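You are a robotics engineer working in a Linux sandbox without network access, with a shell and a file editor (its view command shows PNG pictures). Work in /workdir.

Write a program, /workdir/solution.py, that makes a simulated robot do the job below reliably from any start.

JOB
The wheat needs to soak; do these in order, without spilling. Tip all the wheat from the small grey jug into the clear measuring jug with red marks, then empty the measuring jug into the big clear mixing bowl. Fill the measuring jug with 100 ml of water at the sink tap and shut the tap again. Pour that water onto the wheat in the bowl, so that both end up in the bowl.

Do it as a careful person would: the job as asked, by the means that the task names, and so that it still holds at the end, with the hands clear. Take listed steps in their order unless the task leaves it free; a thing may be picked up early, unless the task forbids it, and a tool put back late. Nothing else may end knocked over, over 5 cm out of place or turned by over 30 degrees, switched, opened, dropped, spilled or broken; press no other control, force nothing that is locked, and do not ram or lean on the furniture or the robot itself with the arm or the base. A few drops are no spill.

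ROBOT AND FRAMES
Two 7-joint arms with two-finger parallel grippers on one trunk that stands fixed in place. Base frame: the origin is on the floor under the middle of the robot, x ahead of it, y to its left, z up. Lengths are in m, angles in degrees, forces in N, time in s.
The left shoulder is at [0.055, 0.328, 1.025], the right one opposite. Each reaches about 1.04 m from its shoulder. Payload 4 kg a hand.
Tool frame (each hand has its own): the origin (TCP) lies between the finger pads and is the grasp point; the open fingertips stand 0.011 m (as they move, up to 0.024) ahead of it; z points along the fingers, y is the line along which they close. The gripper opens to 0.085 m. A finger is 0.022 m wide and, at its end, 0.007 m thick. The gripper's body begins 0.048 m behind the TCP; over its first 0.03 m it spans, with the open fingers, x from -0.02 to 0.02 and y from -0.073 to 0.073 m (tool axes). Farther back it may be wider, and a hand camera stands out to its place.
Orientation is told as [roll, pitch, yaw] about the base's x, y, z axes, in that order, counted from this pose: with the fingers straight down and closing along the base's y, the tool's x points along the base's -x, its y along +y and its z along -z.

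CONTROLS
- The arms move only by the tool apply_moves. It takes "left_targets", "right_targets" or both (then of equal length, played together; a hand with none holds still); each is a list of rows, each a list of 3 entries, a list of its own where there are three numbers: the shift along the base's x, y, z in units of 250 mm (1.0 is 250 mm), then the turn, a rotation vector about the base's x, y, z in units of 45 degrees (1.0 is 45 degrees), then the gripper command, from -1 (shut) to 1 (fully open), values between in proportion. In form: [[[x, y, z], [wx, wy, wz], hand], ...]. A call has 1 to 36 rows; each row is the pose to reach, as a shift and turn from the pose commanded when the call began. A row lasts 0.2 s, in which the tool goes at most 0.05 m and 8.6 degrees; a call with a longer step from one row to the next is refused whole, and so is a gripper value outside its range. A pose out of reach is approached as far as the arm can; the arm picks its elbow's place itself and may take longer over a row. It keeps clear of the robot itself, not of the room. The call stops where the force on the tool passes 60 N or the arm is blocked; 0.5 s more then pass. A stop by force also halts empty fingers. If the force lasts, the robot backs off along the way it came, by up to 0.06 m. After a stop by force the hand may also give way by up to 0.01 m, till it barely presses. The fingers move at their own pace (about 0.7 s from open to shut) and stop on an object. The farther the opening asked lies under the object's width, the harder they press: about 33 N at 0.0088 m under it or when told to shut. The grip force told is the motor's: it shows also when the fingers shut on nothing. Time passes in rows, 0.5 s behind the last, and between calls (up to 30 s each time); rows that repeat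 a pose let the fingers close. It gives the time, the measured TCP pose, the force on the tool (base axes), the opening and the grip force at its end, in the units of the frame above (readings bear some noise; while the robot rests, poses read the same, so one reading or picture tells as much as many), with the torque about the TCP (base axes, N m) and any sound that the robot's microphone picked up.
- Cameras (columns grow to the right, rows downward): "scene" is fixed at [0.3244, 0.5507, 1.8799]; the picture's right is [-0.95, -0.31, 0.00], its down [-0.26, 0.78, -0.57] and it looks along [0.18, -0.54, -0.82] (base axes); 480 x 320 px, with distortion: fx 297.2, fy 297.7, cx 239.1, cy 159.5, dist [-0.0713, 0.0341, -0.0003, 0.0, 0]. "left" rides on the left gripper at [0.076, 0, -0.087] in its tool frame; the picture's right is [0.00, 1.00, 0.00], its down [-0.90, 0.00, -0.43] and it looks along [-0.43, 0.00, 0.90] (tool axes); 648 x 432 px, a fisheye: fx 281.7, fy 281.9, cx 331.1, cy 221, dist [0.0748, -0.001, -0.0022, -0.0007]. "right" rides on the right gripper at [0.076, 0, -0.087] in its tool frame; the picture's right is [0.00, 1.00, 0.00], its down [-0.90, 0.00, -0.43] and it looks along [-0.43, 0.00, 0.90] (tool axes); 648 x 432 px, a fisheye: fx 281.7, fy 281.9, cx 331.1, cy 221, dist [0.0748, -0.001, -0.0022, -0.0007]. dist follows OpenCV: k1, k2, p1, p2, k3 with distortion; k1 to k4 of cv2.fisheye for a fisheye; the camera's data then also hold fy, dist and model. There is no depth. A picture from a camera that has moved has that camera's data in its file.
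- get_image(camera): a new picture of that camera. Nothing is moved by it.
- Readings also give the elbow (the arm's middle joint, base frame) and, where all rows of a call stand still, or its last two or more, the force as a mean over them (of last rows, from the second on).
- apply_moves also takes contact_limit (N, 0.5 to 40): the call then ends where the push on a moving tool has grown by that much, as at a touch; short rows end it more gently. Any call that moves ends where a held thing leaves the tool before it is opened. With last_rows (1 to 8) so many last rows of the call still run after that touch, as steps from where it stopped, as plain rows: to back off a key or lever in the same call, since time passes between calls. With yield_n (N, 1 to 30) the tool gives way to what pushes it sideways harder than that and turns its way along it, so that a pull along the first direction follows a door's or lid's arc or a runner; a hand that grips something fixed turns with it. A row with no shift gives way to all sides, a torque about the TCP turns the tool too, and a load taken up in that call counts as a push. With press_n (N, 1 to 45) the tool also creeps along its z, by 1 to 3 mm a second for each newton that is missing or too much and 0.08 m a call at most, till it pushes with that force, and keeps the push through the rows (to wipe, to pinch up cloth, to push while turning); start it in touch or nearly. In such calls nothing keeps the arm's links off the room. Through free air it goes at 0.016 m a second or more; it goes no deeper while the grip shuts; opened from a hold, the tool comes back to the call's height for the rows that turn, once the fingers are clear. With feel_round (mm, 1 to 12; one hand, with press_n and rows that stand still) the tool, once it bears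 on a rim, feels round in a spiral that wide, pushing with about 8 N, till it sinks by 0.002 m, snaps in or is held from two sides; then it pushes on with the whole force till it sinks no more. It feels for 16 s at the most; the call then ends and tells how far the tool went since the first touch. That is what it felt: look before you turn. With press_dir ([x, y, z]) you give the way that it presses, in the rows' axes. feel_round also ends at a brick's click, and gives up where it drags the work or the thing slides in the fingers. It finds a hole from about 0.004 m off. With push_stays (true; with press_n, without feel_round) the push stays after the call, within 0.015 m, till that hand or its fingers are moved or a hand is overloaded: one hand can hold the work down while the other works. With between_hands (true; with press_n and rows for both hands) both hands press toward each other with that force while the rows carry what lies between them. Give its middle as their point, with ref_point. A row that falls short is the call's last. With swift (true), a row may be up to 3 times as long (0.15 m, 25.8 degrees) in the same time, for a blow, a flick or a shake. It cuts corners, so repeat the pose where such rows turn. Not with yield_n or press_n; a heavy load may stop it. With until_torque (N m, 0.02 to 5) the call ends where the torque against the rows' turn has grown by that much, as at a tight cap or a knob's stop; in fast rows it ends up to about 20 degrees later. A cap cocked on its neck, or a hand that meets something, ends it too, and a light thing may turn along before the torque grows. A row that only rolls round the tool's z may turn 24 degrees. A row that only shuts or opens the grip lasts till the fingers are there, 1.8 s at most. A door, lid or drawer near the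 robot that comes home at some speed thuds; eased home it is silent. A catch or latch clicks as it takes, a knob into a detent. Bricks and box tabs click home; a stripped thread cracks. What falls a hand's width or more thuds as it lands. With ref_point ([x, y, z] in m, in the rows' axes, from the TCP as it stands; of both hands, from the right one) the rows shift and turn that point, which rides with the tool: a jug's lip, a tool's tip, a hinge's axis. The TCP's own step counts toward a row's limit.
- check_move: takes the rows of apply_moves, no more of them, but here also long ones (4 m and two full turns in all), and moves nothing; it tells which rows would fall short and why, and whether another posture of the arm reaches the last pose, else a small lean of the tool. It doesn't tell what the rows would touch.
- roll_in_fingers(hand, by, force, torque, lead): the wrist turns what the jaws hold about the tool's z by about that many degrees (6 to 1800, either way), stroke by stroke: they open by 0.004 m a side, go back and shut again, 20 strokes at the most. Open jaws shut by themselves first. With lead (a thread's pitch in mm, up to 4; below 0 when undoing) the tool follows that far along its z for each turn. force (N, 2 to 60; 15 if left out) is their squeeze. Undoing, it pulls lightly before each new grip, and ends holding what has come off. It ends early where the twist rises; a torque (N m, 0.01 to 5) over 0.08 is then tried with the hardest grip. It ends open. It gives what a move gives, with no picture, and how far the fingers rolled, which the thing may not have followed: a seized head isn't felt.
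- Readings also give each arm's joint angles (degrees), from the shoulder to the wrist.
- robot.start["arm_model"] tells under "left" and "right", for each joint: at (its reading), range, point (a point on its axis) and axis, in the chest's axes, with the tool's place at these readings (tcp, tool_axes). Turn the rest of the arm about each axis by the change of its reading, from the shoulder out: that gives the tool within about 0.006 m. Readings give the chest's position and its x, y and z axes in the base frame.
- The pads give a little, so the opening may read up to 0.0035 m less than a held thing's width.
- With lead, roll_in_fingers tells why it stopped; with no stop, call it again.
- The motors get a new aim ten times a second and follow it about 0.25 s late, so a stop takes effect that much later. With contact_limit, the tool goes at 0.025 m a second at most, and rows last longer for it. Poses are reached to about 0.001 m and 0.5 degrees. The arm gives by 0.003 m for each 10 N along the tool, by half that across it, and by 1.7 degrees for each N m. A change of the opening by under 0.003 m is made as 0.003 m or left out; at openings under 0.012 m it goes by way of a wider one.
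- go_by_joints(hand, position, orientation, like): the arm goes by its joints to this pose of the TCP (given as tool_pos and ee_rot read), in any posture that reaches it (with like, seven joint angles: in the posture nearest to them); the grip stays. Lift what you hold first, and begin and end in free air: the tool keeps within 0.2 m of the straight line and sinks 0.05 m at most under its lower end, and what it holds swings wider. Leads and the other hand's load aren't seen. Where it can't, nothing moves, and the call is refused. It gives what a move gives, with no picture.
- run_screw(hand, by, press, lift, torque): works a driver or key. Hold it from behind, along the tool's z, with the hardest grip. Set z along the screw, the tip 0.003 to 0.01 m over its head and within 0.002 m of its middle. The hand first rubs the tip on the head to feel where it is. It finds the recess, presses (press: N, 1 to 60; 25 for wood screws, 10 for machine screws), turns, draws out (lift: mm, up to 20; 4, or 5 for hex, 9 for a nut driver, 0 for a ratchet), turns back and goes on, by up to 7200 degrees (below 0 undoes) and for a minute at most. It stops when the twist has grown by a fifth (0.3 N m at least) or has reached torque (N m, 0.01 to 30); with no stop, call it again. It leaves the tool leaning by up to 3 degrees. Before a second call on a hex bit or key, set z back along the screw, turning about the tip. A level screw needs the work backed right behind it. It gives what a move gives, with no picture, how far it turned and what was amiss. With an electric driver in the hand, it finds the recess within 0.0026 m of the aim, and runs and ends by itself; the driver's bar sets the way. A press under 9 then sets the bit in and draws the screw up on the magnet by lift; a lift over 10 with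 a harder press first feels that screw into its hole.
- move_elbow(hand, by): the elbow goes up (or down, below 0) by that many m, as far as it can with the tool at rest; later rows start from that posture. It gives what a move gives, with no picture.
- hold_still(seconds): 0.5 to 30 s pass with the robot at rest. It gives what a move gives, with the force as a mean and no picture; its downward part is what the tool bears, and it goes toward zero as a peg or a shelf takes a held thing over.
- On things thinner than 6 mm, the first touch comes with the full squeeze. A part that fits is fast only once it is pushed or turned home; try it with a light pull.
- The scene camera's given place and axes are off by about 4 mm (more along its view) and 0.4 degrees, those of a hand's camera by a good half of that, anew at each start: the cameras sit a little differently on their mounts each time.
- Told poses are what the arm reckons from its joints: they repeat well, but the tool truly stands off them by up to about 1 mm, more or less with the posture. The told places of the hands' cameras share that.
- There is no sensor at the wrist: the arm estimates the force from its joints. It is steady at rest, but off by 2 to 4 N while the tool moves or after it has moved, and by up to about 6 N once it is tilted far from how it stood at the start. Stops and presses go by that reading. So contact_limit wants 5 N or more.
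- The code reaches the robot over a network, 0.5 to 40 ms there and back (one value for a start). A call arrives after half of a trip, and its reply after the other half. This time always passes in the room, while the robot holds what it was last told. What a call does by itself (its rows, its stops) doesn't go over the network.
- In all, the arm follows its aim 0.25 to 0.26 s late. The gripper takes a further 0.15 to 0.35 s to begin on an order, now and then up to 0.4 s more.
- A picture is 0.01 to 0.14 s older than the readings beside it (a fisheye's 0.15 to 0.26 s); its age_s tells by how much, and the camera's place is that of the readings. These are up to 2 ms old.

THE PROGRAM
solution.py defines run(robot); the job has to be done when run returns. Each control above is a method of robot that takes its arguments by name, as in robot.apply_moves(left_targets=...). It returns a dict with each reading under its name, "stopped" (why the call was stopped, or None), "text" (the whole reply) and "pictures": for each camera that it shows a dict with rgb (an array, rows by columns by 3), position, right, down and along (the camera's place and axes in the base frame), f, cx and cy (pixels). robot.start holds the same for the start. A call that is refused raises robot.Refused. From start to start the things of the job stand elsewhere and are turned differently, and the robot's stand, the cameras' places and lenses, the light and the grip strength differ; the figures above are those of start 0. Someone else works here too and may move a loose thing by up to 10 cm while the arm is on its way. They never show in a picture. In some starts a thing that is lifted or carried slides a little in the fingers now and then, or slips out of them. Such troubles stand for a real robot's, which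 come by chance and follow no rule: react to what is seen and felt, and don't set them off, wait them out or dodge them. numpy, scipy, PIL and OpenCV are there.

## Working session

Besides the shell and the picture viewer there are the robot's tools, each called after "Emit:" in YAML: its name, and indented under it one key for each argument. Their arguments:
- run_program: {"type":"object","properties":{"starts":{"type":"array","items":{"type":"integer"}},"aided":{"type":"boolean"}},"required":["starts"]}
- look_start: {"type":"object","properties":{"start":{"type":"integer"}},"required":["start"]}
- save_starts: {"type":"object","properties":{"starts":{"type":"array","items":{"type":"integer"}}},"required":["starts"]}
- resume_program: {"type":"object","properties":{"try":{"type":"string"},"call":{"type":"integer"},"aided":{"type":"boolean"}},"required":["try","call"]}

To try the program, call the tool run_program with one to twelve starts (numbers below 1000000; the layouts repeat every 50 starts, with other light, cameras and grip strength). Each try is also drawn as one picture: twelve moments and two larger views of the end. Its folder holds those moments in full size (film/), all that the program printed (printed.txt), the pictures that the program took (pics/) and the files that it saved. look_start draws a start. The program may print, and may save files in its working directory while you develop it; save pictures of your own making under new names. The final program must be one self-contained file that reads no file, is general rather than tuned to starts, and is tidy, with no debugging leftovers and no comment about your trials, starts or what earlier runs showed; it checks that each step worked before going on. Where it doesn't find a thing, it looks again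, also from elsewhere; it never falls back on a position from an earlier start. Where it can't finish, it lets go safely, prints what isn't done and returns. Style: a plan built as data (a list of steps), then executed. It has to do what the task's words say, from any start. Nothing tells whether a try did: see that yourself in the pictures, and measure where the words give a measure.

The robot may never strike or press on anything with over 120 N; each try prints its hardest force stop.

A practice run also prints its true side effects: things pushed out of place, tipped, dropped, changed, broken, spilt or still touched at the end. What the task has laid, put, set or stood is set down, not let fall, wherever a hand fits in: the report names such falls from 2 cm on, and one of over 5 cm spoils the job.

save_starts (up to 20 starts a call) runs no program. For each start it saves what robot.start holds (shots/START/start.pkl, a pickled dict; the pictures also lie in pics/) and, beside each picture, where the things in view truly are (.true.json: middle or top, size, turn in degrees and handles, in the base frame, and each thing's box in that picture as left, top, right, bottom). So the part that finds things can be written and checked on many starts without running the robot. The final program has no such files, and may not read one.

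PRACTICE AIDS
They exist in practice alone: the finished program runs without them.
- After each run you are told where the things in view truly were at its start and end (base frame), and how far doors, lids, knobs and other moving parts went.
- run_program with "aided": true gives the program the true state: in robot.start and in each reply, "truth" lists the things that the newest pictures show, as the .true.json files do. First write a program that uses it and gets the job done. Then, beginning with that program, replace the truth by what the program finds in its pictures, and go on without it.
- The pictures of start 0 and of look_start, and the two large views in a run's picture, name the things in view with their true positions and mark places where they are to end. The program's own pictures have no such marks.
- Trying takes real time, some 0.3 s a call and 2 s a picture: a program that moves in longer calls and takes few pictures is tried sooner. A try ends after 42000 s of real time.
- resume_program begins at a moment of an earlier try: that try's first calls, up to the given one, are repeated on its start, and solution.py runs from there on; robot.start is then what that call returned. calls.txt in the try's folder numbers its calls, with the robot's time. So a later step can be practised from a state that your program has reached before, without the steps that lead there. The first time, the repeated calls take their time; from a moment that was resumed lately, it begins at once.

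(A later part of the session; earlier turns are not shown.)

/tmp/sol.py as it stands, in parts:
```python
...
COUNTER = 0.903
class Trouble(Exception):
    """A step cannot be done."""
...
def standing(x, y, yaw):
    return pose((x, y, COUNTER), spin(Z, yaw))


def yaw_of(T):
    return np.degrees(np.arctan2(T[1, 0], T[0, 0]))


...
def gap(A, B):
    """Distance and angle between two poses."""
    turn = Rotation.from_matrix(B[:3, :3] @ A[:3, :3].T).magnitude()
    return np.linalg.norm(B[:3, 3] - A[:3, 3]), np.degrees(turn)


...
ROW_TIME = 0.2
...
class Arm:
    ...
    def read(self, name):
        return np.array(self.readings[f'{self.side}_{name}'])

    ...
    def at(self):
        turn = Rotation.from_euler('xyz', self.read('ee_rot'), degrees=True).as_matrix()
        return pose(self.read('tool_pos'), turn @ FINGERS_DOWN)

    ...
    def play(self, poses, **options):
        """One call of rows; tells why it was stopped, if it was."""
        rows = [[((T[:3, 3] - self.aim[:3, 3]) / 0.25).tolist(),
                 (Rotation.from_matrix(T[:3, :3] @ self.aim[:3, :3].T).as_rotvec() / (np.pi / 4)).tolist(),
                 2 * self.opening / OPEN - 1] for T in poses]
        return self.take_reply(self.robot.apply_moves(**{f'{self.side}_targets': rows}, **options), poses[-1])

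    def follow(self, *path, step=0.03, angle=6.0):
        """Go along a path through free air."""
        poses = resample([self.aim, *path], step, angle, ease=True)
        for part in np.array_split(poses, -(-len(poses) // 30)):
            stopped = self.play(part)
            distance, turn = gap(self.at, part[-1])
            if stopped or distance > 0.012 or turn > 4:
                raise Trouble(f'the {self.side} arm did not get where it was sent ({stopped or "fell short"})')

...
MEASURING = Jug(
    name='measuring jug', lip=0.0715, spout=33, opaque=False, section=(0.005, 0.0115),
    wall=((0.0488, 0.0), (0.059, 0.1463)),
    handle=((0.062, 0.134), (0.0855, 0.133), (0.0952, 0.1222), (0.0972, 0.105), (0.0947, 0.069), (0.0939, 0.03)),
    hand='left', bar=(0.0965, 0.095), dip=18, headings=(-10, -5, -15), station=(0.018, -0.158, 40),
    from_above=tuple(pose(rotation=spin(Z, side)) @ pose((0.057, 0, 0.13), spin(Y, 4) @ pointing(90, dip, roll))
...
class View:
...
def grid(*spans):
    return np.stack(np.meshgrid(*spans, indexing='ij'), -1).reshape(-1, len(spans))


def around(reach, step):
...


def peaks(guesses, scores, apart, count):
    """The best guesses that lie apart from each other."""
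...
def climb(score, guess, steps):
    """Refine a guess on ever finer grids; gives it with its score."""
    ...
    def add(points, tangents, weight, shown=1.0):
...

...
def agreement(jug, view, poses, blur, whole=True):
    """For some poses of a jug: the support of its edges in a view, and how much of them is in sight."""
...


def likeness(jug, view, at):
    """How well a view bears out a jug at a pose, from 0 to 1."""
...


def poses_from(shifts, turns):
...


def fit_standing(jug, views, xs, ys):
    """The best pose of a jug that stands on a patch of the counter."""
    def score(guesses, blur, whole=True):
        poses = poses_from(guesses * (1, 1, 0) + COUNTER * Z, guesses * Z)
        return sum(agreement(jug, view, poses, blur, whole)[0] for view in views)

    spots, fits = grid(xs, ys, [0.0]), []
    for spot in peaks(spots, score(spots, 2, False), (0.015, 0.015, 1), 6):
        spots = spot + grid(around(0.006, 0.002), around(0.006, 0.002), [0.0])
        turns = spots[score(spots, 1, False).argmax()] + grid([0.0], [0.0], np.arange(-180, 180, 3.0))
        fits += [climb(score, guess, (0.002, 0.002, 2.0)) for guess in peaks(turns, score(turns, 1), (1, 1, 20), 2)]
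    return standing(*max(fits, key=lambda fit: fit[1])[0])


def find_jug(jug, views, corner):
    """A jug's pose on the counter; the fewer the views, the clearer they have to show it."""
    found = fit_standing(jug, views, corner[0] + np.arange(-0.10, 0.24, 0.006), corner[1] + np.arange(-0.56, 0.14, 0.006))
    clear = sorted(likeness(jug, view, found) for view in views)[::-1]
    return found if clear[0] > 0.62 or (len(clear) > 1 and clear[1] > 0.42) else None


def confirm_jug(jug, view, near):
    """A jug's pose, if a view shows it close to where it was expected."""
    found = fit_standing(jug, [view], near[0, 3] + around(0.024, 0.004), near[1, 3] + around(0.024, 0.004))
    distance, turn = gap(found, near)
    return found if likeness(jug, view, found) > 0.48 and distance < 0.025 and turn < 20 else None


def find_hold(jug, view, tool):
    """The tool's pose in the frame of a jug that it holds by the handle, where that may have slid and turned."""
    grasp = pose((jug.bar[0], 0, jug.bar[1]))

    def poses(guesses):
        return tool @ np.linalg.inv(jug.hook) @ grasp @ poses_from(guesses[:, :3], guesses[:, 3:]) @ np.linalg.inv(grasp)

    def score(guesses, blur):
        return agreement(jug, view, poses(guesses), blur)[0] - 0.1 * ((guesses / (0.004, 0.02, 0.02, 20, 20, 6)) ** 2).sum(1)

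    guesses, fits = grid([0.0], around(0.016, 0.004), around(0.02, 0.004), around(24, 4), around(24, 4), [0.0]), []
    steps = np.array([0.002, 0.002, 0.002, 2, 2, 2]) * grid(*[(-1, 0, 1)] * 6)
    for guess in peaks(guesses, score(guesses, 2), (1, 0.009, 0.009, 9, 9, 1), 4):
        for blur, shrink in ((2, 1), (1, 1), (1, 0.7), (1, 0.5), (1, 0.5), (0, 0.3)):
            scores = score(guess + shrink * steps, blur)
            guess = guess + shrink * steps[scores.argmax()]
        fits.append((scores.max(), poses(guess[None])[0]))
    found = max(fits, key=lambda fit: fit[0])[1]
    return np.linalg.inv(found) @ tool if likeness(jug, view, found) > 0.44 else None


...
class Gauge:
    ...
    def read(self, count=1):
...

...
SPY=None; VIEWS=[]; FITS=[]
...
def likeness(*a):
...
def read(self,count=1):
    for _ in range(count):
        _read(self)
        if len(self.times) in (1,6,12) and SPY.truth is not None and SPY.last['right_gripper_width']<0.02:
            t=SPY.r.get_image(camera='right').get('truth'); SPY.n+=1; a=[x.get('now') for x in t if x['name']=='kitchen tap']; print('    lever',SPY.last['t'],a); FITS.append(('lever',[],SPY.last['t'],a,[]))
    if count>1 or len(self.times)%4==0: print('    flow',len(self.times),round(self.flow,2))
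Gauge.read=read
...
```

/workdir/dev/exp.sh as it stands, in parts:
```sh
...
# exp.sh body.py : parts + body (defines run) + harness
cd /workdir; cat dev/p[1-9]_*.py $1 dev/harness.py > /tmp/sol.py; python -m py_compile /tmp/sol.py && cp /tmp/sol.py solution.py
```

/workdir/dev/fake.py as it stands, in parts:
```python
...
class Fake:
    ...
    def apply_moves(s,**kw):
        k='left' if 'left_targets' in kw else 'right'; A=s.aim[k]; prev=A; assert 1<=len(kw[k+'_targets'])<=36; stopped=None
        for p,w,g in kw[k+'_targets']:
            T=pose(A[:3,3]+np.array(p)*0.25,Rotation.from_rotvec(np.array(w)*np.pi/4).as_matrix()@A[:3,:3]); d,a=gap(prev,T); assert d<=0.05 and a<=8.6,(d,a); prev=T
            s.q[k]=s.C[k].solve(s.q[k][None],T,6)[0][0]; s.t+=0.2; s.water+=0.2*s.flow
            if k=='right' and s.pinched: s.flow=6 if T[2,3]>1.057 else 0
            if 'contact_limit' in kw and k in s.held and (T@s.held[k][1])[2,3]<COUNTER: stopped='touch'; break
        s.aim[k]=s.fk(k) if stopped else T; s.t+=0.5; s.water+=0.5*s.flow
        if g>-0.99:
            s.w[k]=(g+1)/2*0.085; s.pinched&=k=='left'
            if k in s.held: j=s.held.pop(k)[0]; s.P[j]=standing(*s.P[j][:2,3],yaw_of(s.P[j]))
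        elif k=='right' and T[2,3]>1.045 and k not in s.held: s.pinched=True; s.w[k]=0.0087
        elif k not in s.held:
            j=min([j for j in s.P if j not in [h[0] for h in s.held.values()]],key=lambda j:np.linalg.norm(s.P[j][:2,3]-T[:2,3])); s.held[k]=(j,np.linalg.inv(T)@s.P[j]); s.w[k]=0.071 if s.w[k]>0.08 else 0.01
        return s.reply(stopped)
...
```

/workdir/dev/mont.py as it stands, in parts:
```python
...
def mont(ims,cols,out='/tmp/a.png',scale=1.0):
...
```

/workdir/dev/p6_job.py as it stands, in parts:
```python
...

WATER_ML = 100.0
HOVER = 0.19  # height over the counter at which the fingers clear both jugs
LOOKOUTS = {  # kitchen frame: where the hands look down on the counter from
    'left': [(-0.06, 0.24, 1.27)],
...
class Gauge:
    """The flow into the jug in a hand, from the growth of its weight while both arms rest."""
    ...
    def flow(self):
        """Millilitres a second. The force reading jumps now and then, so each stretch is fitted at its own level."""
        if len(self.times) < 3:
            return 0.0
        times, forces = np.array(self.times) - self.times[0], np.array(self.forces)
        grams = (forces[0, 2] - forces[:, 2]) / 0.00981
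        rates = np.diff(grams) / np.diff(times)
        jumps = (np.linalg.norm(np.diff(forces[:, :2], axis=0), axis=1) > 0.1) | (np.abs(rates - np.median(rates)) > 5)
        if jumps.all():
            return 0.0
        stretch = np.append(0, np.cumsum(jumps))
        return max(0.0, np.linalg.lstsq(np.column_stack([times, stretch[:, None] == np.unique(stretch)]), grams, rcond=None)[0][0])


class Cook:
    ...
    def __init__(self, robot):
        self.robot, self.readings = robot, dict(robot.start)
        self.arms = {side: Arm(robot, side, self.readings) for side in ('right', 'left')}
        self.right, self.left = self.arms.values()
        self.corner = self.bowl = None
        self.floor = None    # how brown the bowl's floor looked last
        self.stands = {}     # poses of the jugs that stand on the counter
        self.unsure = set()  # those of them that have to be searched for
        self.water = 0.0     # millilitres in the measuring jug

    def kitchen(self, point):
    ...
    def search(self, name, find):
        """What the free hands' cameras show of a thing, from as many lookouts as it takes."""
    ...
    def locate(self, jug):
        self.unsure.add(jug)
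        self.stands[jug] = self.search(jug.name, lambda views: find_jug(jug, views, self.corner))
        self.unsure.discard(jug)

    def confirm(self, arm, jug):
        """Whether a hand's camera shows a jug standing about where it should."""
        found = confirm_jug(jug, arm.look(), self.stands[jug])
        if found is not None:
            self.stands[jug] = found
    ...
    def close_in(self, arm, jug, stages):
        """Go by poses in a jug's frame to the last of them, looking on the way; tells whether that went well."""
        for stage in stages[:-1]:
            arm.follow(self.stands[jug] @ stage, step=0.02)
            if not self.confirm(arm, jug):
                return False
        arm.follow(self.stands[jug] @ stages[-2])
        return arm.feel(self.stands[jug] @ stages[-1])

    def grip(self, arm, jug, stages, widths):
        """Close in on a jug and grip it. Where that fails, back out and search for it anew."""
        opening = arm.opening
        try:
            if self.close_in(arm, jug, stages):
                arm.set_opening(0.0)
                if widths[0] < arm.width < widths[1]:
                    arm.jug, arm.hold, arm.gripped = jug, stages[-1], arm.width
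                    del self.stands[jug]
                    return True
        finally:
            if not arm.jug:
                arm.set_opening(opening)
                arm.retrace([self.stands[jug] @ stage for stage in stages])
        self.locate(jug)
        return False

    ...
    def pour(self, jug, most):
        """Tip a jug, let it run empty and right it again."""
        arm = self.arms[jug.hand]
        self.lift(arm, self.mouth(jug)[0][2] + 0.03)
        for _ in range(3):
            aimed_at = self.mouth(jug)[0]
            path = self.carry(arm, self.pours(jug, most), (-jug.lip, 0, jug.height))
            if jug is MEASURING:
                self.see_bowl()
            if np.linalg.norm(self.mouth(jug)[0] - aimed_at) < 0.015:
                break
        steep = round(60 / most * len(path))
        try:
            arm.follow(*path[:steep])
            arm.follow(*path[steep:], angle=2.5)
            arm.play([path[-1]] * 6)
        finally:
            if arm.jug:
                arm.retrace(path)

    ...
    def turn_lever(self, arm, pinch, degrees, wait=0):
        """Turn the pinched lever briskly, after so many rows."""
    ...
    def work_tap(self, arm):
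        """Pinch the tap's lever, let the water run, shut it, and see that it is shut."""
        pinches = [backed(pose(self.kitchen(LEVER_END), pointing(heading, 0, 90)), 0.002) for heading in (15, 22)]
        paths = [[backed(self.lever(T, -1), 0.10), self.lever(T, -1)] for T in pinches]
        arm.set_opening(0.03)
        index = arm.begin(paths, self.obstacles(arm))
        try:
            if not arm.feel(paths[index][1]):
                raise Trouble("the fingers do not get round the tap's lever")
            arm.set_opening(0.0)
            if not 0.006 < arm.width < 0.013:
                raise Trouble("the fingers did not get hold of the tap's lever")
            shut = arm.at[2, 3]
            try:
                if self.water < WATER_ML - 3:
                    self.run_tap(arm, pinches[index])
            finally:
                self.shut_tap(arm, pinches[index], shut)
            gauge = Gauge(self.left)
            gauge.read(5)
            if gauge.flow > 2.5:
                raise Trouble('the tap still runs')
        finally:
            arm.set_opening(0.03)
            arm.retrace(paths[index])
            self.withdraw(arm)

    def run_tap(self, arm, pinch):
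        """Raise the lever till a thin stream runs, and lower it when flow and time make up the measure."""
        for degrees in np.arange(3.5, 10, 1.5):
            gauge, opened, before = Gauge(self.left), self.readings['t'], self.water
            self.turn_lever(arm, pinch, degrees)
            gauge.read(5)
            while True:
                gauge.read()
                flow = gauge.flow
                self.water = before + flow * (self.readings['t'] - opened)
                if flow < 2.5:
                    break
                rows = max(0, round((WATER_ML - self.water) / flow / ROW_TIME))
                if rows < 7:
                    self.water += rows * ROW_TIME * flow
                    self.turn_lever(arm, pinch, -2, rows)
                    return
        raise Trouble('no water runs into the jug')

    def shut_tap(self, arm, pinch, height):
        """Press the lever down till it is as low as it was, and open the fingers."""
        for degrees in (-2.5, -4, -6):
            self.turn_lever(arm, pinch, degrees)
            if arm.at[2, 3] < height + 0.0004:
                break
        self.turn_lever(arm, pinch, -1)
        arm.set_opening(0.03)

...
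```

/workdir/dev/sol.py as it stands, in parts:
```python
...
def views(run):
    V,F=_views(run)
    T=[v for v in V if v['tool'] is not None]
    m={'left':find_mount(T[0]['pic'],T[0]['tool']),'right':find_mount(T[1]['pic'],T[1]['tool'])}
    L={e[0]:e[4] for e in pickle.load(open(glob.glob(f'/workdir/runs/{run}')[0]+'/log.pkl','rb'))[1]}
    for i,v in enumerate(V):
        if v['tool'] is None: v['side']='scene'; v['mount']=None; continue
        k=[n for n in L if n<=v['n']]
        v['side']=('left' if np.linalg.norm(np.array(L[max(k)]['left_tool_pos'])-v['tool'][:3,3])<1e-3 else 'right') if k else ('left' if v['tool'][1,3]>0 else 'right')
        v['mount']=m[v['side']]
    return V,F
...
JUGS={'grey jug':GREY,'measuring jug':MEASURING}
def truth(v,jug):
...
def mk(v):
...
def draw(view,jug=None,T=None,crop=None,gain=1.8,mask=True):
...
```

```bash
cd /workdir; cat > /tmp/c1.py <<'E'
import sys; sys.path.insert(0,'/workdir/dev')
from sol import *
V,F=views('019_start1'); f=[f for f in F if f[0]=='confirm_jug'][0]; v=V[f[1][0]]; W=mk(v); near=f[2][1]; j=MEASURING
T=fit_standing(j,[W],near[0,3]+around(0.024,0.004),near[1,3]+around(0.024,0.004)); T0=truth(v,j)
for n,A in (('near',near),('fit',T),('true',T0)): print(n,A[:2,3].round(4),round(yaw_of(A)),round(likeness(j,W,A),2),[x.round(2) for x in agreement(j,W,A[None],0)])
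V2,F2=views('016_start1'); f2=[f for f in F2 if f[0]=='confirm_jug'][0]; print(f2[4],V2[f2[1][0]]['tool'].round(2),v['tool'].round(2))
mont([draw(W,j,T,crop=500),draw(W,j,T0,crop=500),cv2.resize(draw(W),(750,500))],3)
E
OMP_NUM_THREADS=1 python /tmp/c1.py
```

```text
near [ 0.4783 -0.0854] -172 0.61 [array([3.18]), array([5.18])]
fit [ 0.4759 -0.0842] 82 0.53 [array([4.16]), array([7.79])]
true [ 0.4765 -0.0857] -171 0.65 [array([3.24]), array([4.98])]
[0.2] [[ 0.76  0.62  0.2   0.5 ]
 [ 0.57 -0.78  0.24 -0.15]
 [ 0.31 -0.07 -0.95  1.09]
 [ 0.    0.    0.    1.  ]] [[ 0.76  0.62  0.2   0.5 ]
 [ 0.57 -0.78  0.24 -0.15]
 [ 0.31 -0.07 -0.95  1.09]
 [ 0.    0.    0.    1.  ]]
```

View /tmp/a.png

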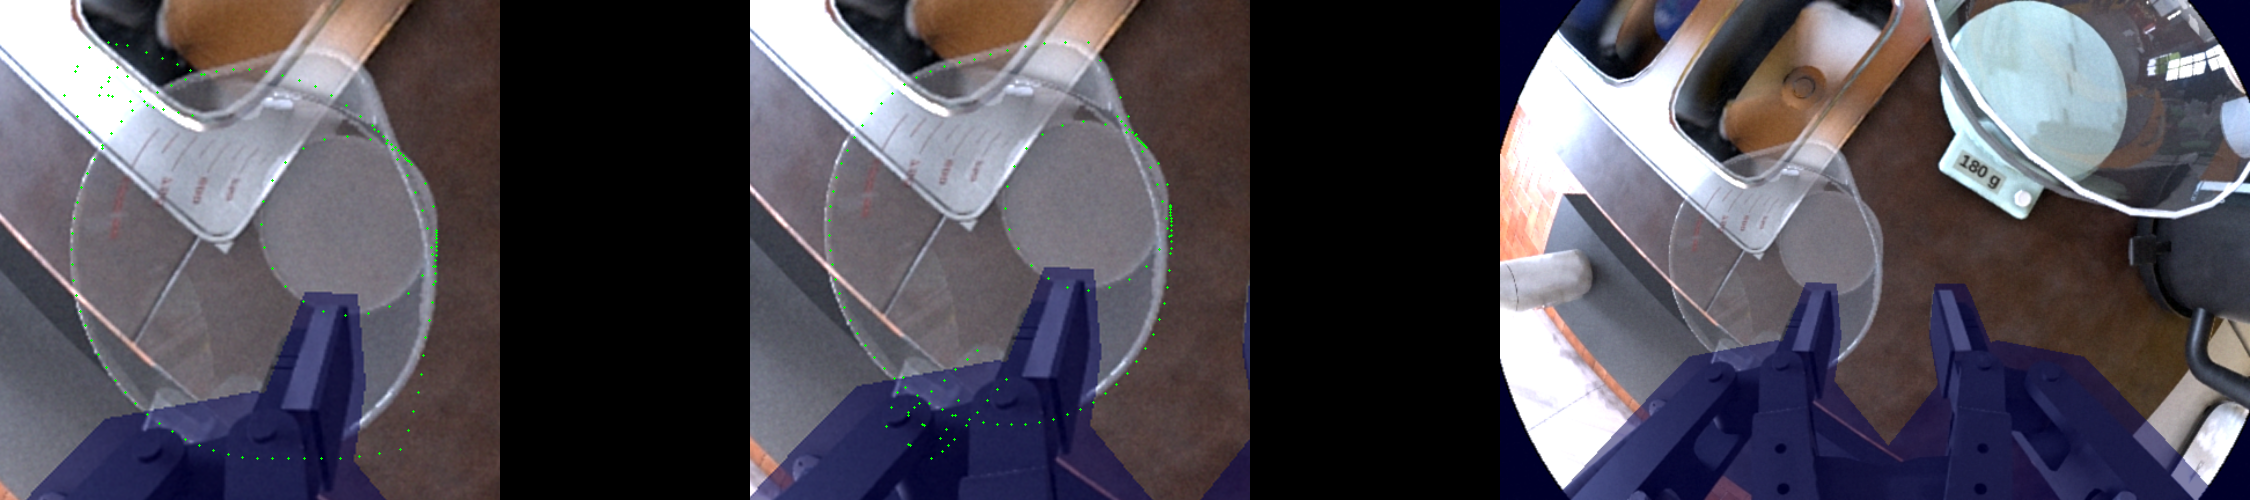

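```bash
cd /workdir; python - <<'E'
s=open('dev/p5_vision.py').read()
old=s[s.index('def fit_standing'):s.index('def find_jug')]
new='''def fit_standing(jug, views, xs, ys, yaws=np.arange(-180, 180, 3.0)):
    """The best pose of a jug that stands on a patch of the counter. An edge in sight that isn't there counts against it."""
    def score(guesses, blur, whole=True):
        poses = poses_from(guesses * (1, 1, 0) + COUNTER * Z, guesses * Z)
        support, sight = np.sum([agreement(jug, view, poses, blur, whole) for view in views], 0)
        return support - PENALTY * whole * sight

    spots, fits = grid(xs, ys, [0.0]), []
    for spot in peaks(spots, score(spots, 2, False), (0.015, 0.015, 1), 6):
        spots = spot + grid(around(0.006, 0.002), around(0.006, 0.002), [0.0])
        turns = spots[score(spots, 1, False).argmax()] + grid([0.0], [0.0], yaws)
        fits += [climb(score, guess, (0.002, 0.002, 2.0)) for guess in peaks(turns, score(turns, 1), (1, 1, 20), 2)]
    return standing(*max(fits, key=lambda fit: fit[1])[0])


'''
open('dev/p5_vision.py','w').write(s.replace(old,'PENALTY = 0.25\n\n\n'+new))
E
cat > dev/evalc.py <<'E'
import sys; sys.path.insert(0,'/workdir/dev')
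import sol
from sol import *
def e(T,T0): return '-' if T0 is None else '%2.0f/%3.0f'%(gap(T,T0)[0]*1000,gap(T,T0)[1])
for r in sys.argv[2:]:
    V,F=views(r); done=0
    for f in F:
        if f[0]==sys.argv[1]=='confirm_jug':
            v=V[f[1][0]]; W=mk(v); j=JUGS[f[2][0]]; near=f[2][1]; T0=truth(v,j); xs,ys=near[0,3]+around(0.024,0.004),near[1,3]+around(0.024,0.004); s=''
            for p,free in ((0,1),(0.25,1),(0.25,0)):
                sol.PENALTY=p; T=fit_standing(j,[W],xs,ys,*([] if free else [yaw_of(near)+around(15,3)])); s+=f' | {e(T,T0)} {likeness(j,W,T):.2f}'
            print(r[1:3]+r[9:],f[1][0],j.name[:4],'U' if 'unhook' in v['who'] else ' ','prior',e(near,T0),s,flush=True)
        elif f[0]==sys.argv[1]=='find_jug':
            W=[mk(V[i]) for i in f[1]]; j=JUGS[f[2][0]]; c=f[2][1]; T0=([truth(V[i],j) for i in f[1] if truth(V[i],j) is not None] or [None])[-1]; s=''
            for p in (0,0.25):
                sol.PENALTY=p; T=fit_standing(j,W,c[0]+np.arange(-0.10,0.24,0.006),c[1]+np.arange(-0.56,0.14,0.006)); s+=f' | {e(T,T0)} {[round(float(likeness(j,w,T)),2) for w in W]}'
            print(r[1:3]+r[9:],f[1],j.name[:4],s,flush=True)
        else: continue
        done+=1
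        if r=='019_start1' and done>2: break
        for v in V: v.pop('view',None)
E
export OMP_NUM_THREADS=1; python dev/evalc.py confirm_jug 019_start1 019_start0 019_start4 019_start12 019_start28 019_start30 > /tmp/c1.txt & python dev/evalc.py confirm_jug 016_start0 016_start1 016_start6 016_start30 018_start4 018_start28 > /tmp/c2.txt; wait; wc -l /tmp/c?.txt; paste /tmp/c1.txt /tmp/c2.txt
```

```text
  57 /tmp/c1.txt
  84 /tmp/c2.txt
 141 total
191 4 meas   prior  2/  1  |  2/107 0.53 |  2/  0 0.72 |  2/  1 0.72	160 4 meas   prior  1/  0  |  3/  0 0.74 |  3/  0 0.74 |  3/  0 0.74
191 7 meas   prior  2/  0  |  3/107 0.53 |  2/  0 0.73 |  2/  1 0.73	160 5 meas   prior  2/  0  |  4/  0 0.72 |  4/  0 0.72 |  4/  0 0.72
191 10 meas   prior  2/  0  |  2/109 0.54 |  2/  1 0.71 |  2/  1 0.72	160 6 meas   prior  3/  1  |  3/  0 0.66 |  3/  0 0.66 |  3/  0 0.66
190 4 meas   prior  2/  0  |  3/  0 0.72 |  3/  0 0.72 |  3/  0 0.72	160 7 grey   prior  2/  0  |  3/  1 0.88 |  3/  1 0.88 |  3/  0 0.88
190 5 meas   prior  2/  0  |  4/  1 0.71 |  4/  1 0.71 |  4/  1 0.71	160 8 grey   prior  1/  1  |  3/  0 0.81 |  3/  0 0.81 |  3/  0 0.81
190 6 meas   prior  1/  1  |  2/  0 0.65 |  2/  0 0.65 |  2/  0 0.65	160 9 grey   prior  1/  0  |  4/  1 0.88 |  4/  1 0.88 |  4/  1 0.88
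190 7 grey   prior  3/  1  |  1/  2 0.84 |  1/  2 0.84 |  1/  2 0.84	160 10 meas   prior  1/  0  |  4/  1 0.83 |  4/  1 0.83 |  4/  1 0.83
190 8 grey   prior  3/  2  |  1/  1 0.74 |  1/  1 0.74 |  1/  1 0.74	160 11 meas   prior  1/  1  |  3/  2 0.74 |  3/  2 0.74 |  3/  2 0.74
190 9 grey   prior  2/  0  |  3/  0 0.85 |  3/  0 0.85 |  3/  0 0.85	160 13 grey   prior  2/  2  |  4/  1 0.85 |  4/  2 0.85 |  4/  2 0.85
190 10 meas   prior  1/  0  |  4/  0 0.82 |  4/  0 0.82 |  4/  0 0.82	160 14 grey   prior  1/  2  |  5/  2 0.69 |  5/  2 0.69 |  5/  2 0.69
190 11 meas   prior  2/  0  |  5/  1 0.74 |  5/  1 0.74 |  5/  1 0.74	160 19 grey U prior 103/ 22  | 133/  1 0.19 | 73/ 98 0.10 | 74/ 19 0.21
190 13 grey   prior  2/  0  |  4/  1 0.82 |  4/  1 0.83 |  4/  1 0.83	160 24 meas U prior  4/  0  |  4/  0 0.83 |  4/  0 0.83 |  4/  0 0.83
190 14 grey   prior  1/  1  |  6/  1 0.66 |  6/  1 0.66 |  6/  1 0.66	161 4 meas   prior 87/  2  | 89/104 0.20 | 69/172 0.23 | 70/  8 0.15
190 19 grey U prior  7/  3  |  5/  2 0.74 |  5/  2 0.74 |  5/  2 0.74	161 7 meas   prior  3/  1  |  2/  0 0.55 |  2/  0 0.55 |  2/  0 0.55
190 32 meas U prior  3/  2  |  5/  0 0.70 |  5/  1 0.70 |  5/  1 0.70	161 8 meas   prior  2/  0  |  4/  0 0.54 |  4/  0 0.54 |  4/  0 0.54
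194 4 meas   prior  1/  1  |  9/  1 0.75 |  9/  1 0.75 |  9/  1 0.75	161 9 meas   prior  1/  5  |  4/  0 0.77 |  4/  0 0.77 |  4/  0 0.77
194 5 meas   prior  2/  1  |  8/  1 0.78 |  8/  1 0.78 |  8/  1 0.78	161 10 grey   prior  4/  0  |  4/  0 0.85 |  4/  0 0.85 |  4/  0 0.85
194 6 meas   prior  3/  2  |  8/  0 0.75 |  8/  0 0.75 |  8/  0 0.75	161 11 grey   prior  2/  0  |  4/  0 0.82 |  4/  0 0.82 |  4/  0 0.82
194 7 grey   prior  1/  1  |  6/  1 0.85 |  6/  1 0.85 |  6/  1 0.85	161 12 grey   prior  1/  0  |  0/  2 0.89 |  0/  2 0.89 |  0/  2 0.89
194 8 grey   prior  2/  1  | 10/  1 0.82 | 10/  1 0.82 | 10/  1 0.82	161 13 meas   prior  3/  0  |  2/  0 0.84 |  2/  0 0.84 |  2/  0 0.84
194 9 grey   prior  0/  0  | 11/  0 0.85 | 11/  0 0.85 |  9/  1 0.86	161 14 meas   prior  4/  0  |  3/  0 0.70 |  3/  0 0.70 |  3/  0 0.70
194 10 meas   prior  3/  1  | 10/  1 0.82 | 10/  1 0.82 | 10/  1 0.82	161 16 grey   prior  2/  2  |  2/  1 0.78 |  2/  1 0.78 |  2/  1 0.78
194 11 meas   prior  2/  1  |  9/  3 0.50 |  9/  3 0.50 |  9/  2 0.50	161 17 grey   prior  2/  2  |  1/  2 0.67 |  1/  2 0.67 |  1/  2 0.67
194 45 meas U prior 12/  0  | 15/  3 0.52 | 15/  3 0.52 | 16/  3 0.52	161 21 grey U prior  4/  4  |  2/  2 0.74 |  2/  2 0.74 |  2/  1 0.74
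1912 4 grey   prior  2/  0  |  1/  0 0.84 |  1/  0 0.84 |  1/  0 0.84	161 31 meas U prior  7/  1  |  2/  0 0.81 |  2/  0 0.81 |  2/  0 0.81
1912 5 grey   prior  3/  2  |  2/  0 0.81 |  2/  0 0.81 |  2/  0 0.81	166 4 meas   prior  2/  1  |  1/  1 0.69 |  2/  1 0.70 |  1/  1 0.69
1912 6 grey   prior  2/  0  |  3/  0 0.87 |  3/  0 0.87 |  3/  0 0.87	166 5 meas   prior  4/  0  |  2/  0 0.71 |  2/  0 0.71 |  2/  0 0.71
1912 7 meas   prior  2/  0  |  4/  0 0.63 |  4/  0 0.63 |  4/  0 0.63	166 6 meas   prior  2/  0  |  2/  0 0.66 |  2/  0 0.67 |  2/  0 0.67
1912 8 meas   prior  1/  0  |  4/  1 0.67 |  4/  1 0.67 |  4/  1 0.67	166 7 grey   prior  3/  0  |  4/  0 0.88 |  4/  0 0.88 |  4/  0 0.88
1912 9 meas   prior  2/  3  |  4/  0 0.68 |  4/  0 0.68 |  4/  0 0.68	166 8 grey   prior  3/  2  |  3/  1 0.82 |  3/  1 0.82 |  3/  1 0.83
1912 10 meas   prior  1/  1  |  2/  1 0.78 |  2/  1 0.78 |  2/  1 0.78	166 9 grey   prior  0/  0  |  5/  0 0.85 |  5/  0 0.85 |  5/  0 0.85
1912 11 meas   prior  2/  0  |  2/  1 0.62 |  2/  1 0.62 |  2/  1 0.62	166 10 meas   prior 103/  1  | 124/168 0.23 | 124/168 0.23 | 126/ 12 0.19
1912 13 grey   prior  4/  2  |  5/  2 0.81 |  5/  2 0.81 |  5/  2 0.81	166 14 meas   prior  2/  1  |  3/ 14 0.56 |  3/ 14 0.56 |  4/  0 0.58
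1912 14 grey   prior  2/  1  | 10/  5 0.47 | 10/  5 0.47 | 13/  8 0.48	166 15 meas   prior  2/ 14  |  4/  0 0.54 |  5/  0 0.54 |  5/  0 0.54
1912 18 grey U prior  3/  1  | 10/  5 0.49 | 10/  5 0.49 | 10/  6 0.49	166 16 meas   prior  3/  6  |  4/  1 0.63 |  4/  1 0.63 |  4/  1 0.63
1912 30 meas U prior  6/  1  |  4/  0 0.53 |  4/  0 0.53 |  4/  0 0.53	166 17 meas   prior  1/  1  |  2/  0 0.73 |  2/  0 0.73 |  2/  0 0.73
1928 4 grey   prior  5/  1  |  4/  0 0.79 |  4/  0 0.79 |  4/  1 0.79	166 18 meas   prior  2/  1  |  3/  1 0.54 |  3/  1 0.54 |  2/  0 0.54
1928 5 grey   prior  2/  0  |  4/  1 0.82 |  4/  1 0.82 |  4/  1 0.82	166 20 grey   prior  4/  2  |  5/  1 0.78 |  5/  1 0.78 |  5/  1 0.78
1928 6 grey   prior  1/  1  |  3/  0 0.88 |  3/  0 0.88 |  3/  0 0.88	166 21 grey   prior  2/  2  | 12/  6 0.42 | 12/  6 0.42 | 12/  6 0.42
1928 7 meas   prior  4/  2  |  4/  0 0.83 |  4/  0 0.83 |  4/  1 0.83	166 27 grey U prior 81/  1  | 61/177 0.26 | 62/172 0.24 | 61/  1 0.22
1928 8 meas   prior  2/  0  |  5/  0 0.83 |  4/  1 0.83 |  4/  1 0.83	166 32 meas U prior  4/  0  |  3/  0 0.75 |  3/  0 0.75 |  3/  0 0.75
1928 9 meas   prior  2/  3  |  6/142 0.49 |  5/  0 0.71 |  5/  0 0.71	1630 4 meas   prior  3/  0  |  1/  0 0.74 |  1/  0 0.74 |  1/  0 0.74
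1928 10 meas   prior  2/  0  |  1/  1 0.84 |  1/  1 0.84 |  1/  1 0.84	1630 5 meas   prior  2/  0  |  1/  0 0.77 |  1/  0 0.77 |  1/  0 0.77
1928 11 meas   prior  3/  1  |  2/  1 0.73 |  2/  1 0.73 |  2/  1 0.73	1630 6 meas   prior  3/  2  |  2/  0 0.69 |  2/  0 0.69 |  2/  1 0.69
1928 44 meas U prior 15/  1  |  2/  1 0.63 |  2/  1 0.63 |  2/  1 0.63	1630 7 grey   prior  5/  2  |  2/  0 0.85 |  2/  0 0.85 |  2/  0 0.85
1930 4 meas   prior  4/  0  |  0/  0 0.75 |  0/  0 0.75 |  1/  0 0.75	1630 8 grey   prior  1/  0  |  2/  0 0.79 |  2/  0 0.79 |  2/  0 0.79
1930 5 meas   prior  2/  0  |  1/  0 0.78 |  1/  0 0.78 |  1/  0 0.78	1630 9 grey   prior  2/  2  |  2/  0 0.86 |  2/  0 0.86 |  2/  0 0.86
1930 6 meas   prior  3/  4  |  2/  0 0.65 |  2/  0 0.65 |  2/  0 0.65	1630 10 meas   prior  3/  1  |  5/  0 0.84 |  5/  0 0.84 |  5/  0 0.84
1930 7 grey   prior  5/  2  |  2/  0 0.85 |  2/  0 0.85 |  2/  0 0.85	1630 11 meas   prior  3/  0  |  5/  2 0.70 |  5/  2 0.70 |  5/  2 0.70
1930 8 grey   prior  1/  0  |  3/  0 0.79 |  3/  0 0.79 |  3/  0 0.79	1630 13 grey   prior  3/  2  |  0/  2 0.79 |  0/  2 0.79 |  0/  2 0.79
1930 9 grey   prior  1/  0  |  5/  2 0.88 |  5/  2 0.88 |  5/  2 0.88	1630 14 grey   prior  2/  1  |  2/  1 0.68 |  2/  1 0.68 |  2/  1 0.68
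1930 10 meas   prior  3/  1  |  5/  0 0.82 |  5/  0 0.82 |  5/  0 0.82	1630 20 grey U prior 102/ 27  | 81/ 40 0.18 | 81/102 0.09 | 79/ 24 0.19
1930 11 meas   prior  3/  0  |  6/  2 0.71 |  6/  2 0.71 |  6/  2 0.71	1630 25 meas U prior  7/  0  |  4/  0 0.81 |  4/  0 0.81 |  4/  0 0.81
1930 13 grey   prior  4/  2  |  0/  1 0.81 |  0/  1 0.81 |  0/  1 0.81	184 4 meas   prior  1/  1  |  8/  0 0.76 |  8/  0 0.76 |  8/  0 0.76
1930 14 grey   prior  2/  1  |  3/  3 0.70 |  3/  3 0.70 |  3/  3 0.70	184 5 meas   prior  2/  1  |  8/  1 0.76 |  8/  1 0.76 |  8/  1 0.76
1930 19 grey U prior  2/  7  |  2/  3 0.69 |  2/  3 0.69 |  2/  3 0.69	184 6 meas   prior  2/  1  |  9/  1 0.70 |  9/  1 0.70 |  9/  1 0.70
1930 32 meas U prior 13/  6  |  4/  0 0.65 |  4/  0 0.65 |  4/  1 0.64	184 7 grey   prior  1/  1  |  6/  1 0.85 |  6/  1 0.85 |  6/  1 0.85
	184 8 grey   prior  2/  1  |  9/  1 0.80 |  9/  1 0.80 | 10/  1 0.80
	184 9 grey   prior  0/  0  |  9/  1 0.86 |  9/  1 0.86 |  9/  1 0.86
	184 10 meas   prior  3/  1  | 10/  0 0.83 | 10/  0 0.83 | 10/  0 0.83
	184 11 meas   prior  2/  0  | 21/  6 0.49 | 21/  6 0.49 | 21/  6 0.49
	184 13 grey   prior  2/  1  | 10/  0 0.63 | 10/  1 0.63 | 10/  1 0.63
	184 14 grey   prior  1/  1  | 10/  2 0.51 | 10/  2 0.51 | 10/  2 0.51
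	184 19 grey U prior 11/  5  | 10/  3 0.52 | 10/  3 0.52 | 10/  3 0.52
	184 34 meas U prior 24/  1  | 17/  4 0.53 | 17/  4 0.53 | 17/  4 0.53
	1828 4 meas   prior 53/  2  | 12/ 24 0.24 | 12/ 24 0.24 | 12/ 24 0.24
	1828 7 meas   prior  2/  1  |  1/  1 0.73 |  1/  1 0.73 |  1/  0 0.73
	1828 8 meas   prior  2/  1  |  1/  0 0.72 |  1/  0 0.72 |  2/  0 0.72
	1828 9 meas   prior  1/  3  |  1/  0 0.75 |  1/  0 0.74 |  1/  0 0.75
	1828 10 meas   prior  1/  0  |  1/  0 0.72 |  1/  0 0.72 |  1/  0 0.72
	1828 11 meas   prior  2/  1  |  1/  0 0.71 |  2/  0 0.71 |  1/  0 0.71
	1828 12 meas   prior  2/  2  |  0/  1 0.65 |  0/  1 0.65 |  0/  1 0.65
	1828 13 grey   prior  5/  0  |  4/  0 0.77 |  4/  0 0.77 |  4/  0 0.77
	1828 14 grey   prior  2/  2  |  5/  1 0.83 |  5/  1 0.83 |  5/  1 0.83
	1828 15 grey   prior  1/  0  |  3/  0 0.88 |  3/  0 0.88 |  3/  0 0.88
	1828 16 meas   prior  2/  1  |  1/  1 0.63 |  1/  1 0.63 |  1/  1 0.63
	1828 17 meas   prior  2/  2  |  1/  1 0.63 |  1/  1 0.63 |  1/  1 0.63
	1828 18 meas   prior  3/  3  |  1/  0 0.74 |  1/  0 0.74 |  1/  0 0.74
	1828 19 meas   prior  3/  1  |  2/  1 0.82 |  1/  1 0.83 |  1/  1 0.83
	1828 20 meas   prior  3/  1  |  1/  0 0.72 |  1/  0 0.72 |  1/  0 0.72
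	1828 22 grey   prior  0/  0  |  2/  1 0.80 |  2/  1 0.80 |  2/  1 0.80
	1828 23 grey   prior  2/  2  |  3/  2 0.64 |  3/  2 0.64 |  3/  2 0.64
	1828 27 grey U prior  2/  6  |  3/  3 0.68 |  3/  3 0.68 |  3/  2 0.68
	1828 38 meas U prior  6/  5  |  2/  1 0.65 |  2/  1 0.65 |  2/  1 0.65
```

```bash
cd /workdir; python - <<'E'
s=open('dev/p5_vision.py').read()
s=s.replace('PENALTY = 0.25\n\n\n','').replace('PENALTY * whole','0.25 * whole')
old=s[s.index('def confirm_jug'):s.index('def find_hold')]
new='''def confirm_jug(jug, view, near):
    """A jug's pose, if a view shows it close to where it was expected."""
    found = fit_standing(jug, [view], *(near[:2, 3:] + around(0.024, 0.004)), yaw_of(near) + around(15, 3))
    return found if likeness(jug, view, found) > 0.4 and gap(found, near)[0] < 0.025 else None


'''
s=s.replace(old,new); open('dev/p5_vision.py','w').write(s)

s=open('dev/sol.py').read()
s=s.replace("        v['mount']=m[v['side']]","        if not np.any(v.get('mount',0)): v['mount']=m[v['side']]")
open('dev/sol.py','w').write(s)

s=open('dev/p3_arm.py').read()
s=s.replace('''    def follow(self, *path, step=0.03, angle=6.0):
        """Go along a path through free air."""''','''    def follow(self, *path, step=0.03, angle=6.0, rows=30):
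        """Go along a path through free air, with a short rest after so many rows."""''').replace("-(-len(poses) // 30)","-(-len(poses) // rows)")
open('dev/p3_arm.py','w').write(s)

s=open('dev/p6_job.py').read()
s=s.replace('''WATER_ML = 100.0
''','''WATER_ML = 100.0
TAP_PLAY, TAP_FLOW = 0.002, 1560.0  # the lever's end rises so far before water comes; ml a second for each m beyond
''')
s=s.replace('''        if len(self.times) < 3:
            return 0.0
''','').replace('''        if jumps.all():
            return 0.0
''','''        if jumps.all():
            return np.median(rates)
''').replace("return max(0.0, np.linalg.lstsq(np.column_stack([times, stretch[:, None] == np.unique(stretch)]), grams, rcond=None)[0][0])","return np.linalg.lstsq(np.column_stack([times, stretch[:, None] == np.unique(stretch)]), grams, rcond=None)[0][0]")
s=s.replace("arm.follow(*path[steep:], angle=2.5)\n            arm.play([path[-1]] * 6)","arm.follow(*path[steep:], angle=2.5, rows=5)\n            arm.play([path[-1]] * 4)")
s=s.replace("self.run_tap(arm, pinches[index])","self.run_tap(arm, pinches[index], shut)")
old=s[s.index('    def run_tap'):s.index('    def shut_tap')]
new='''    def run_tap(self, arm, pinch, shut):
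        """Raise the lever, and lower it when flow and time make up the measure; the jug has to grow heavier by that."""
        gauge, before, counted = Gauge(self.left), self.water, self.readings['t']
        self.turn_lever(arm, pinch, 8)
        while True:
            flow = TAP_FLOW * (arm.at[2, 3] - shut - TAP_PLAY)
            if flow < 3:
                raise Trouble("the tap's lever does not rise")
            self.water, counted = self.water + flow * (self.readings['t'] - counted), self.readings['t']
            rows = max(0, round((WATER_ML - self.water) / flow / ROW_TIME))
            if rows < 6:
                break
            gauge.read()
        self.water += flow * rows * ROW_TIME
        self.turn_lever(arm, pinch, -2, rows)
        if len(gauge.times) > 3 and gauge.flow < 0.25 * flow:
            self.water = before
            raise Trouble('no water runs into the jug')

'''
s=s.replace(old,new)
s=s.replace('''        self.unsure = set()  # those of them that have to be searched for
''','''        self.unsure = set()  # those of them that have to be searched for
        self.sure = set()    # and those that a second search has found at the same place
''')
s=s.replace('''        self.unsure.add(jug)
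        self.stands[jug] = self.search(jug.name, lambda views: find_jug(jug, views, self.corner))
        self.unsure.discard(jug)
''','''        self.unsure.add(jug)
        self.sure.discard(jug)
        found = self.search(jug.name, lambda views: find_jug(jug, views, self.corner))
        if jug in self.stands and gap(found, self.stands[jug])[0] < 0.008:
            self.sure.add(jug)
        self.stands[jug] = found
        self.unsure.discard(jug)
''')
s=s.replace("            if not self.confirm(arm, jug):\n                return False","            if not self.confirm(arm, jug) and jug not in self.sure:\n                return False")
s=s.replace("                    del self.stands[jug]\n","                    del self.stands[jug]\n                    self.sure.discard(jug)\n")
open('dev/p6_job.py','w').write(s)

s=open('dev/fake.py').read()
s=s.replace("s.flow=6 if T[2,3]>1.057 else 0","s.flow=max(0,1560*(T[2,3]-1.0555))")
open('dev/fake.py','w').write(s)
s=open('dev/harness.py').read()
s=s.replace("(1,6,12)","(2,)").replace("    if count>1 or len(self.times)%4==0: print('    flow',len(self.times),round(self.flow,2))","    if len(self.times)>3: print('    flow',len(self.times),round(self.flow,2),'z',SPY.last['right_tool_pos'][2])")
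open('dev/harness.py','w').write(s)
E
cat > dev/evalc.py <<'E'
import sys; sys.path.insert(0,'/workdir/dev')
import sol
from sol import *
def e(T,T0): return '-' if T0 is None else '%.0f/%.0f'%(gap(T,T0)[0]*1000,gap(T,T0)[1])
for r in sys.argv[2:]:
    V,F=views(r); done=0; out=r
    for f in F:
        if f[0]==sys.argv[1]=='confirm_jug':
            v=V[f[1][0]]; W=mk(v); j=JUGS[f[2][0]]; near=f[2][1]; T0=truth(v,j)
            T=fit_standing(j,[W],*(near[:2,3:]+around(0.024,0.004)),yaw_of(near)+around(15,3))
            out+=f" | {j.name[0]}{'U' if 'unhook' in v['who'] else ''} {e(T,T0)} {likeness(j,W,T):.2f}"
        elif f[0]==sys.argv[1]=='find_jug':
            W=[mk(V[i]) for i in f[1]]; j=JUGS[f[2][0]]; c=f[2][1]; T0=([truth(V[i],j) for i in f[1] if truth(V[i],j) is not None] or [None])[-1]
            T=fit_standing(j,W,c[0]+np.arange(-0.10,0.24,0.006),c[1]+np.arange(-0.56,0.14,0.006)); out+=f' | {j.name[0]} {e(T,T0)} {[round(float(likeness(j,w,T)),2) for w in W]}'
        else: continue
        done+=1
        if r=='019_start1' and done>2: break
        for v in V: v.pop('view',None)
    print(out,flush=True)
E
export OMP_NUM_THREADS=1; R="019_start1 019_start0 019_start4 019_start12 019_start28 019_start30 016_start0 016_start1 016_start6 016_start30 018_start4 018_start28"; python dev/evalc.py confirm_jug $R > /tmp/c1.txt & python dev/evalc.py find_jug $R > /tmp/c2.txt; wait; cat /tmp/c1.txt /tmp/c2.txt
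```

```text
019_start1 | m 1/1 0.73 | m 2/1 0.74 | m 1/2 0.73
019_start0 | m 2/0 0.72 | m 2/1 0.71 | m 2/1 0.65 | g 3/2 0.84 | g 3/1 0.74 | g 2/0 0.85 | m 2/0 0.84 | m 0/1 0.78 | g 2/1 0.82 | g 3/2 0.71 | gU 2/2 0.72 | mU 1/1 0.76
019_start4 | m 2/1 0.75 | m 2/1 0.79 | m 3/1 0.76 | g 2/1 0.86 | g 1/0 0.81 | g 3/2 0.87 | m 2/1 0.84 | m 2/1 0.78 | mU 2/1 0.74
019_start12 | g 3/2 0.84 | g 2/0 0.78 | g 4/2 0.85 | m 1/0 0.68 | m 0/1 0.74 | m 0/0 0.68 | m 2/0 0.85 | m 3/1 0.73 | g 3/1 0.81 | g 4/2 0.73 | gU 3/2 0.73 | mU 2/1 0.73
019_start28 | g 3/0 0.78 | g 2/3 0.77 | g 1/0 0.86 | m 2/0 0.83 | m 2/0 0.85 | m 2/0 0.72 | m 3/1 0.85 | m 1/1 0.77 | mU 1/2 0.69
019_start30 | m 2/0 0.74 | m 2/0 0.78 | m 3/1 0.62 | g 1/0 0.85 | g 1/0 0.79 | g 3/2 0.89 | m 3/0 0.82 | m 4/0 0.67 | g 2/1 0.79 | g 2/2 0.70 | gU 1/2 0.67 | mU 3/0 0.69
016_start0 | m 2/0 0.74 | m 2/1 0.72 | m 1/0 0.66 | g 1/1 0.88 | g 1/0 0.81 | g 2/2 0.88 | m 1/1 0.86 | m 1/1 0.78 | g 1/2 0.84 | g 2/2 0.70 | gU 77/19 0.20 | mU 1/0 0.85
016_start1 | m 69/8 0.13 | m 2/0 0.54 | m 3/0 0.50 | m 3/0 0.74 | g 2/0 0.84 | g 2/0 0.83 | g 2/2 0.89 | m 4/0 0.84 | m 4/0 0.71 | g 2/2 0.80 | g 2/1 0.69 | gU 1/2 0.77 | mU 4/0 0.81
016_start6 | m 4/0 0.66 | m 4/0 0.73 | m 2/1 0.64 | g 3/2 0.89 | g 1/0 0.84 | g 4/2 0.84 | m 125/17 0.16 | m 1/0 0.58 | m 2/0 0.55 | m 1/1 0.63 | m 2/0 0.82 | m 3/1 0.63 | g 1/1 0.80 | g 2/2 0.65 | gU 66/17 0.28 | mU 1/0 0.81
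016_start30 | m 2/0 0.75 | m 2/0 0.76 | m 3/1 0.67 | g 1/0 0.86 | g 1/0 0.77 | g 3/3 0.87 | m 3/1 0.84 | m 4/1 0.69 | g 2/1 0.77 | g 1/2 0.67 | gU 80/25 0.21 | mU 3/1 0.83
018_start4 | m 2/1 0.76 | m 3/1 0.78 | m 3/1 0.71 | g 2/1 0.86 | g 1/1 0.80 | g 2/1 0.88 | m 2/0 0.86 | m 3/1 0.77 | g 1/1 0.79 | g 3/2 0.69 | gU 4/3 0.70 | mU 1/0 0.73
018_start28 | m 49/16 0.29 | m 2/1 0.73 | m 1/0 0.73 | m 1/0 0.74 | m 1/0 0.73 | m 1/0 0.72 | m 2/2 0.65 | g 2/2 0.76 | g 3/2 0.81 | g 0/0 0.86 | m 2/2 0.63 | m 2/1 0.63 | m 3/2 0.73 | m 3/1 0.85 | m 1/1 0.76 | g 1/1 0.81 | g 4/2 0.69 | gU 4/3 0.72 | mU 1/0 0.70
019_start1 | m 2/0 [0.7, 0.59] | g 4/1 [0.59, 0.84] | m 2/0 [0.69, 0.58]
019_start0 | m 2/0 [0.61, 0.6] | g 3/1 [0.66, 0.9]
019_start4 | m 1/1 [0.73, 0.57] | g 1/1 [0.45, 0.82]
019_start12 | m 2/0 [0.59, 0.64] | g 2/0 [0.7, 0.87]
019_start28 | m 4/1 [0.56, 0.64] | g 5/1 [0.76, 0.88]
019_start30 | m 3/0 [0.56, 0.46] | g 5/2 [0.52, 0.72]
016_start0 | m 1/0 [0.62, 0.6] | g 2/0 [0.69, 0.9] | g 22/107 [0.41] | g 136/123 [0.3, 0.26] | g 67/127 [0.3, 0.15, 0.25] | g 5/134 [-0.0, 0.47, 0.3, 0.15] | g 125/116 [0.26, 0.28] | g 130/112 [0.26, 0.21, 0.28] | g 6/132 [0.21, 0.19, 0.35, 0.31] | g 7/132 [0.2, 0.21, 0.34, 0.29, 0.15] | g 130/114 [0.29, 0.23] | g 134/112 [0.26, 0.29, 0.23] | g 4/131 [0.08, 0.27, 0.47, 0.32] | g 5/132 [0.18, 0.18, 0.34, 0.36, 0.15] | g 124/116 [0.27, 0.36] | g 133/112 [0.28, 0.28, 0.24] | g 5/140 [0.1, 0.24, 0.47, 0.31] | g 6/132 [0.2, 0.18, 0.35, 0.28, 0.16] | g 123/116 [0.26, 0.4] | g 133/112 [0.29, 0.32, 0.17] | g 5/132 [0.21, 0.18, 0.36, 0.36] | g 5/132 [0.19, 0.18, 0.37, 0.35, 0.14] | g 12/131 [0.19, 0.34] | g 133/112 [0.26, 0.31, 0.25] | g 6/132 [0.2, 0.18, 0.37, 0.33] | g 6/132 [0.2, 0.17, 0.38, 0.33, 0.13]
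016_start1 | m 2/1 [0.72, 0.57] | g 4/0 [0.58, 0.83] | m 3/1 [0.68, 0.64]
016_start6 | m 2/1 [0.54, 0.59] | g 3/0 [0.52, 0.8] | m 3/1 [0.49, 0.34] | m 2/1 [0.48, 0.33, 0.48] | g 11/108 [0.41] | g 254/39 [0.15, 0.44] | g 11/109 [0.4, 0.22, 0.07] | g 13/110 [0.4, 0.2, 0.08, 0.23] | g 146/95 [0.25, 0.28] | g 146/95 [0.25, 0.27, 0.14] | g 13/140 [0.19, 0.15, 0.4, 0.14] | g 146/94 [0.22, 0.29, 0.14, -0.03, 0.11] | g 263/60 [0.26, 0.25] | g 154/93 [0.3, 0.11, 0.23] | g 153/93 [0.28, 0.15, 0.22, 0.04] | g 134/95 [0.17, 0.18, 0.13, -0.01, 0.21] | g 146/96 [0.26, 0.28] | g 148/96 [0.26, 0.26, 0.16] | g 151/94 [0.28, 0.18, 0.23, 0.12] | g 149/93 [0.25, 0.26, 0.16, 0.02, 0.09] | g 154/93 [0.29, 0.17] | g 154/94 [0.29, 0.16, 0.2] | g 17/136 [0.22, 0.09, 0.33, 0.18] | g 130/94 [0.21, 0.23, 0.04, -0.02, 0.22] | g 258/60 [0.31, 0.22] | g 148/92 [0.23, 0.29, 0.16] | g 151/93 [0.28, 0.13, 0.21, 0.04] | g 147/92 [0.23, 0.28, 0.16, -0.01, 0.11]
016_start30 | m 3/0 [0.55, 0.47] | g 5/2 [0.51, 0.73] | g 69/99 [0.42] | g 170/94 [0.31, 0.31] | g 13/117 [0.39, 0.26, 0.15] | g 14/117 [0.41, 0.24, 0.15, 0.22] | g 152/102 [0.22, 0.31] | g 166/95 [0.24, 0.32, 0.23] | g 391/82 [0.2, 0.19, 0.26, 0.24] | g 152/101 [0.22, 0.31, 0.12, -0.02, 0.25] | g 157/100 [0.26, 0.31] | g 165/96 [0.26, 0.24, 0.22] | g 395/81 [0.21, 0.19, 0.24, 0.24] | g 150/102 [0.22, 0.27, 0.12, 0.0, 0.28] | g 157/99 [0.24, 0.29] | g 167/94 [0.24, 0.28, 0.24] | g 418/82 [0.22, 0.23, 0.21, 0.24] | g 151/102 [0.22, 0.25, 0.17, -0.01, 0.25] | g 158/99 [0.25, 0.25] | g 167/95 [0.22, 0.29, 0.27] | g 417/82 [0.23, 0.21, 0.22, 0.23] | g 176/95 [0.29, 0.07, 0.23, 0.03, 0.11] | g 157/99 [0.23, 0.32] | g 157/99 [0.23, 0.32, 0.09] | g 389/82 [0.22, 0.19, 0.26, 0.23] | g 150/101 [0.21, 0.21, 0.11, 0.0, 0.21]
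018_start4 | m 1/1 [0.73, 0.55] | g 1/1 [0.44, 0.8]
018_start28 | m 4/2 [0.55, 0.67] | g 5/0 [0.76, 0.89] | m 2/1 [0.35, 0.71]
```

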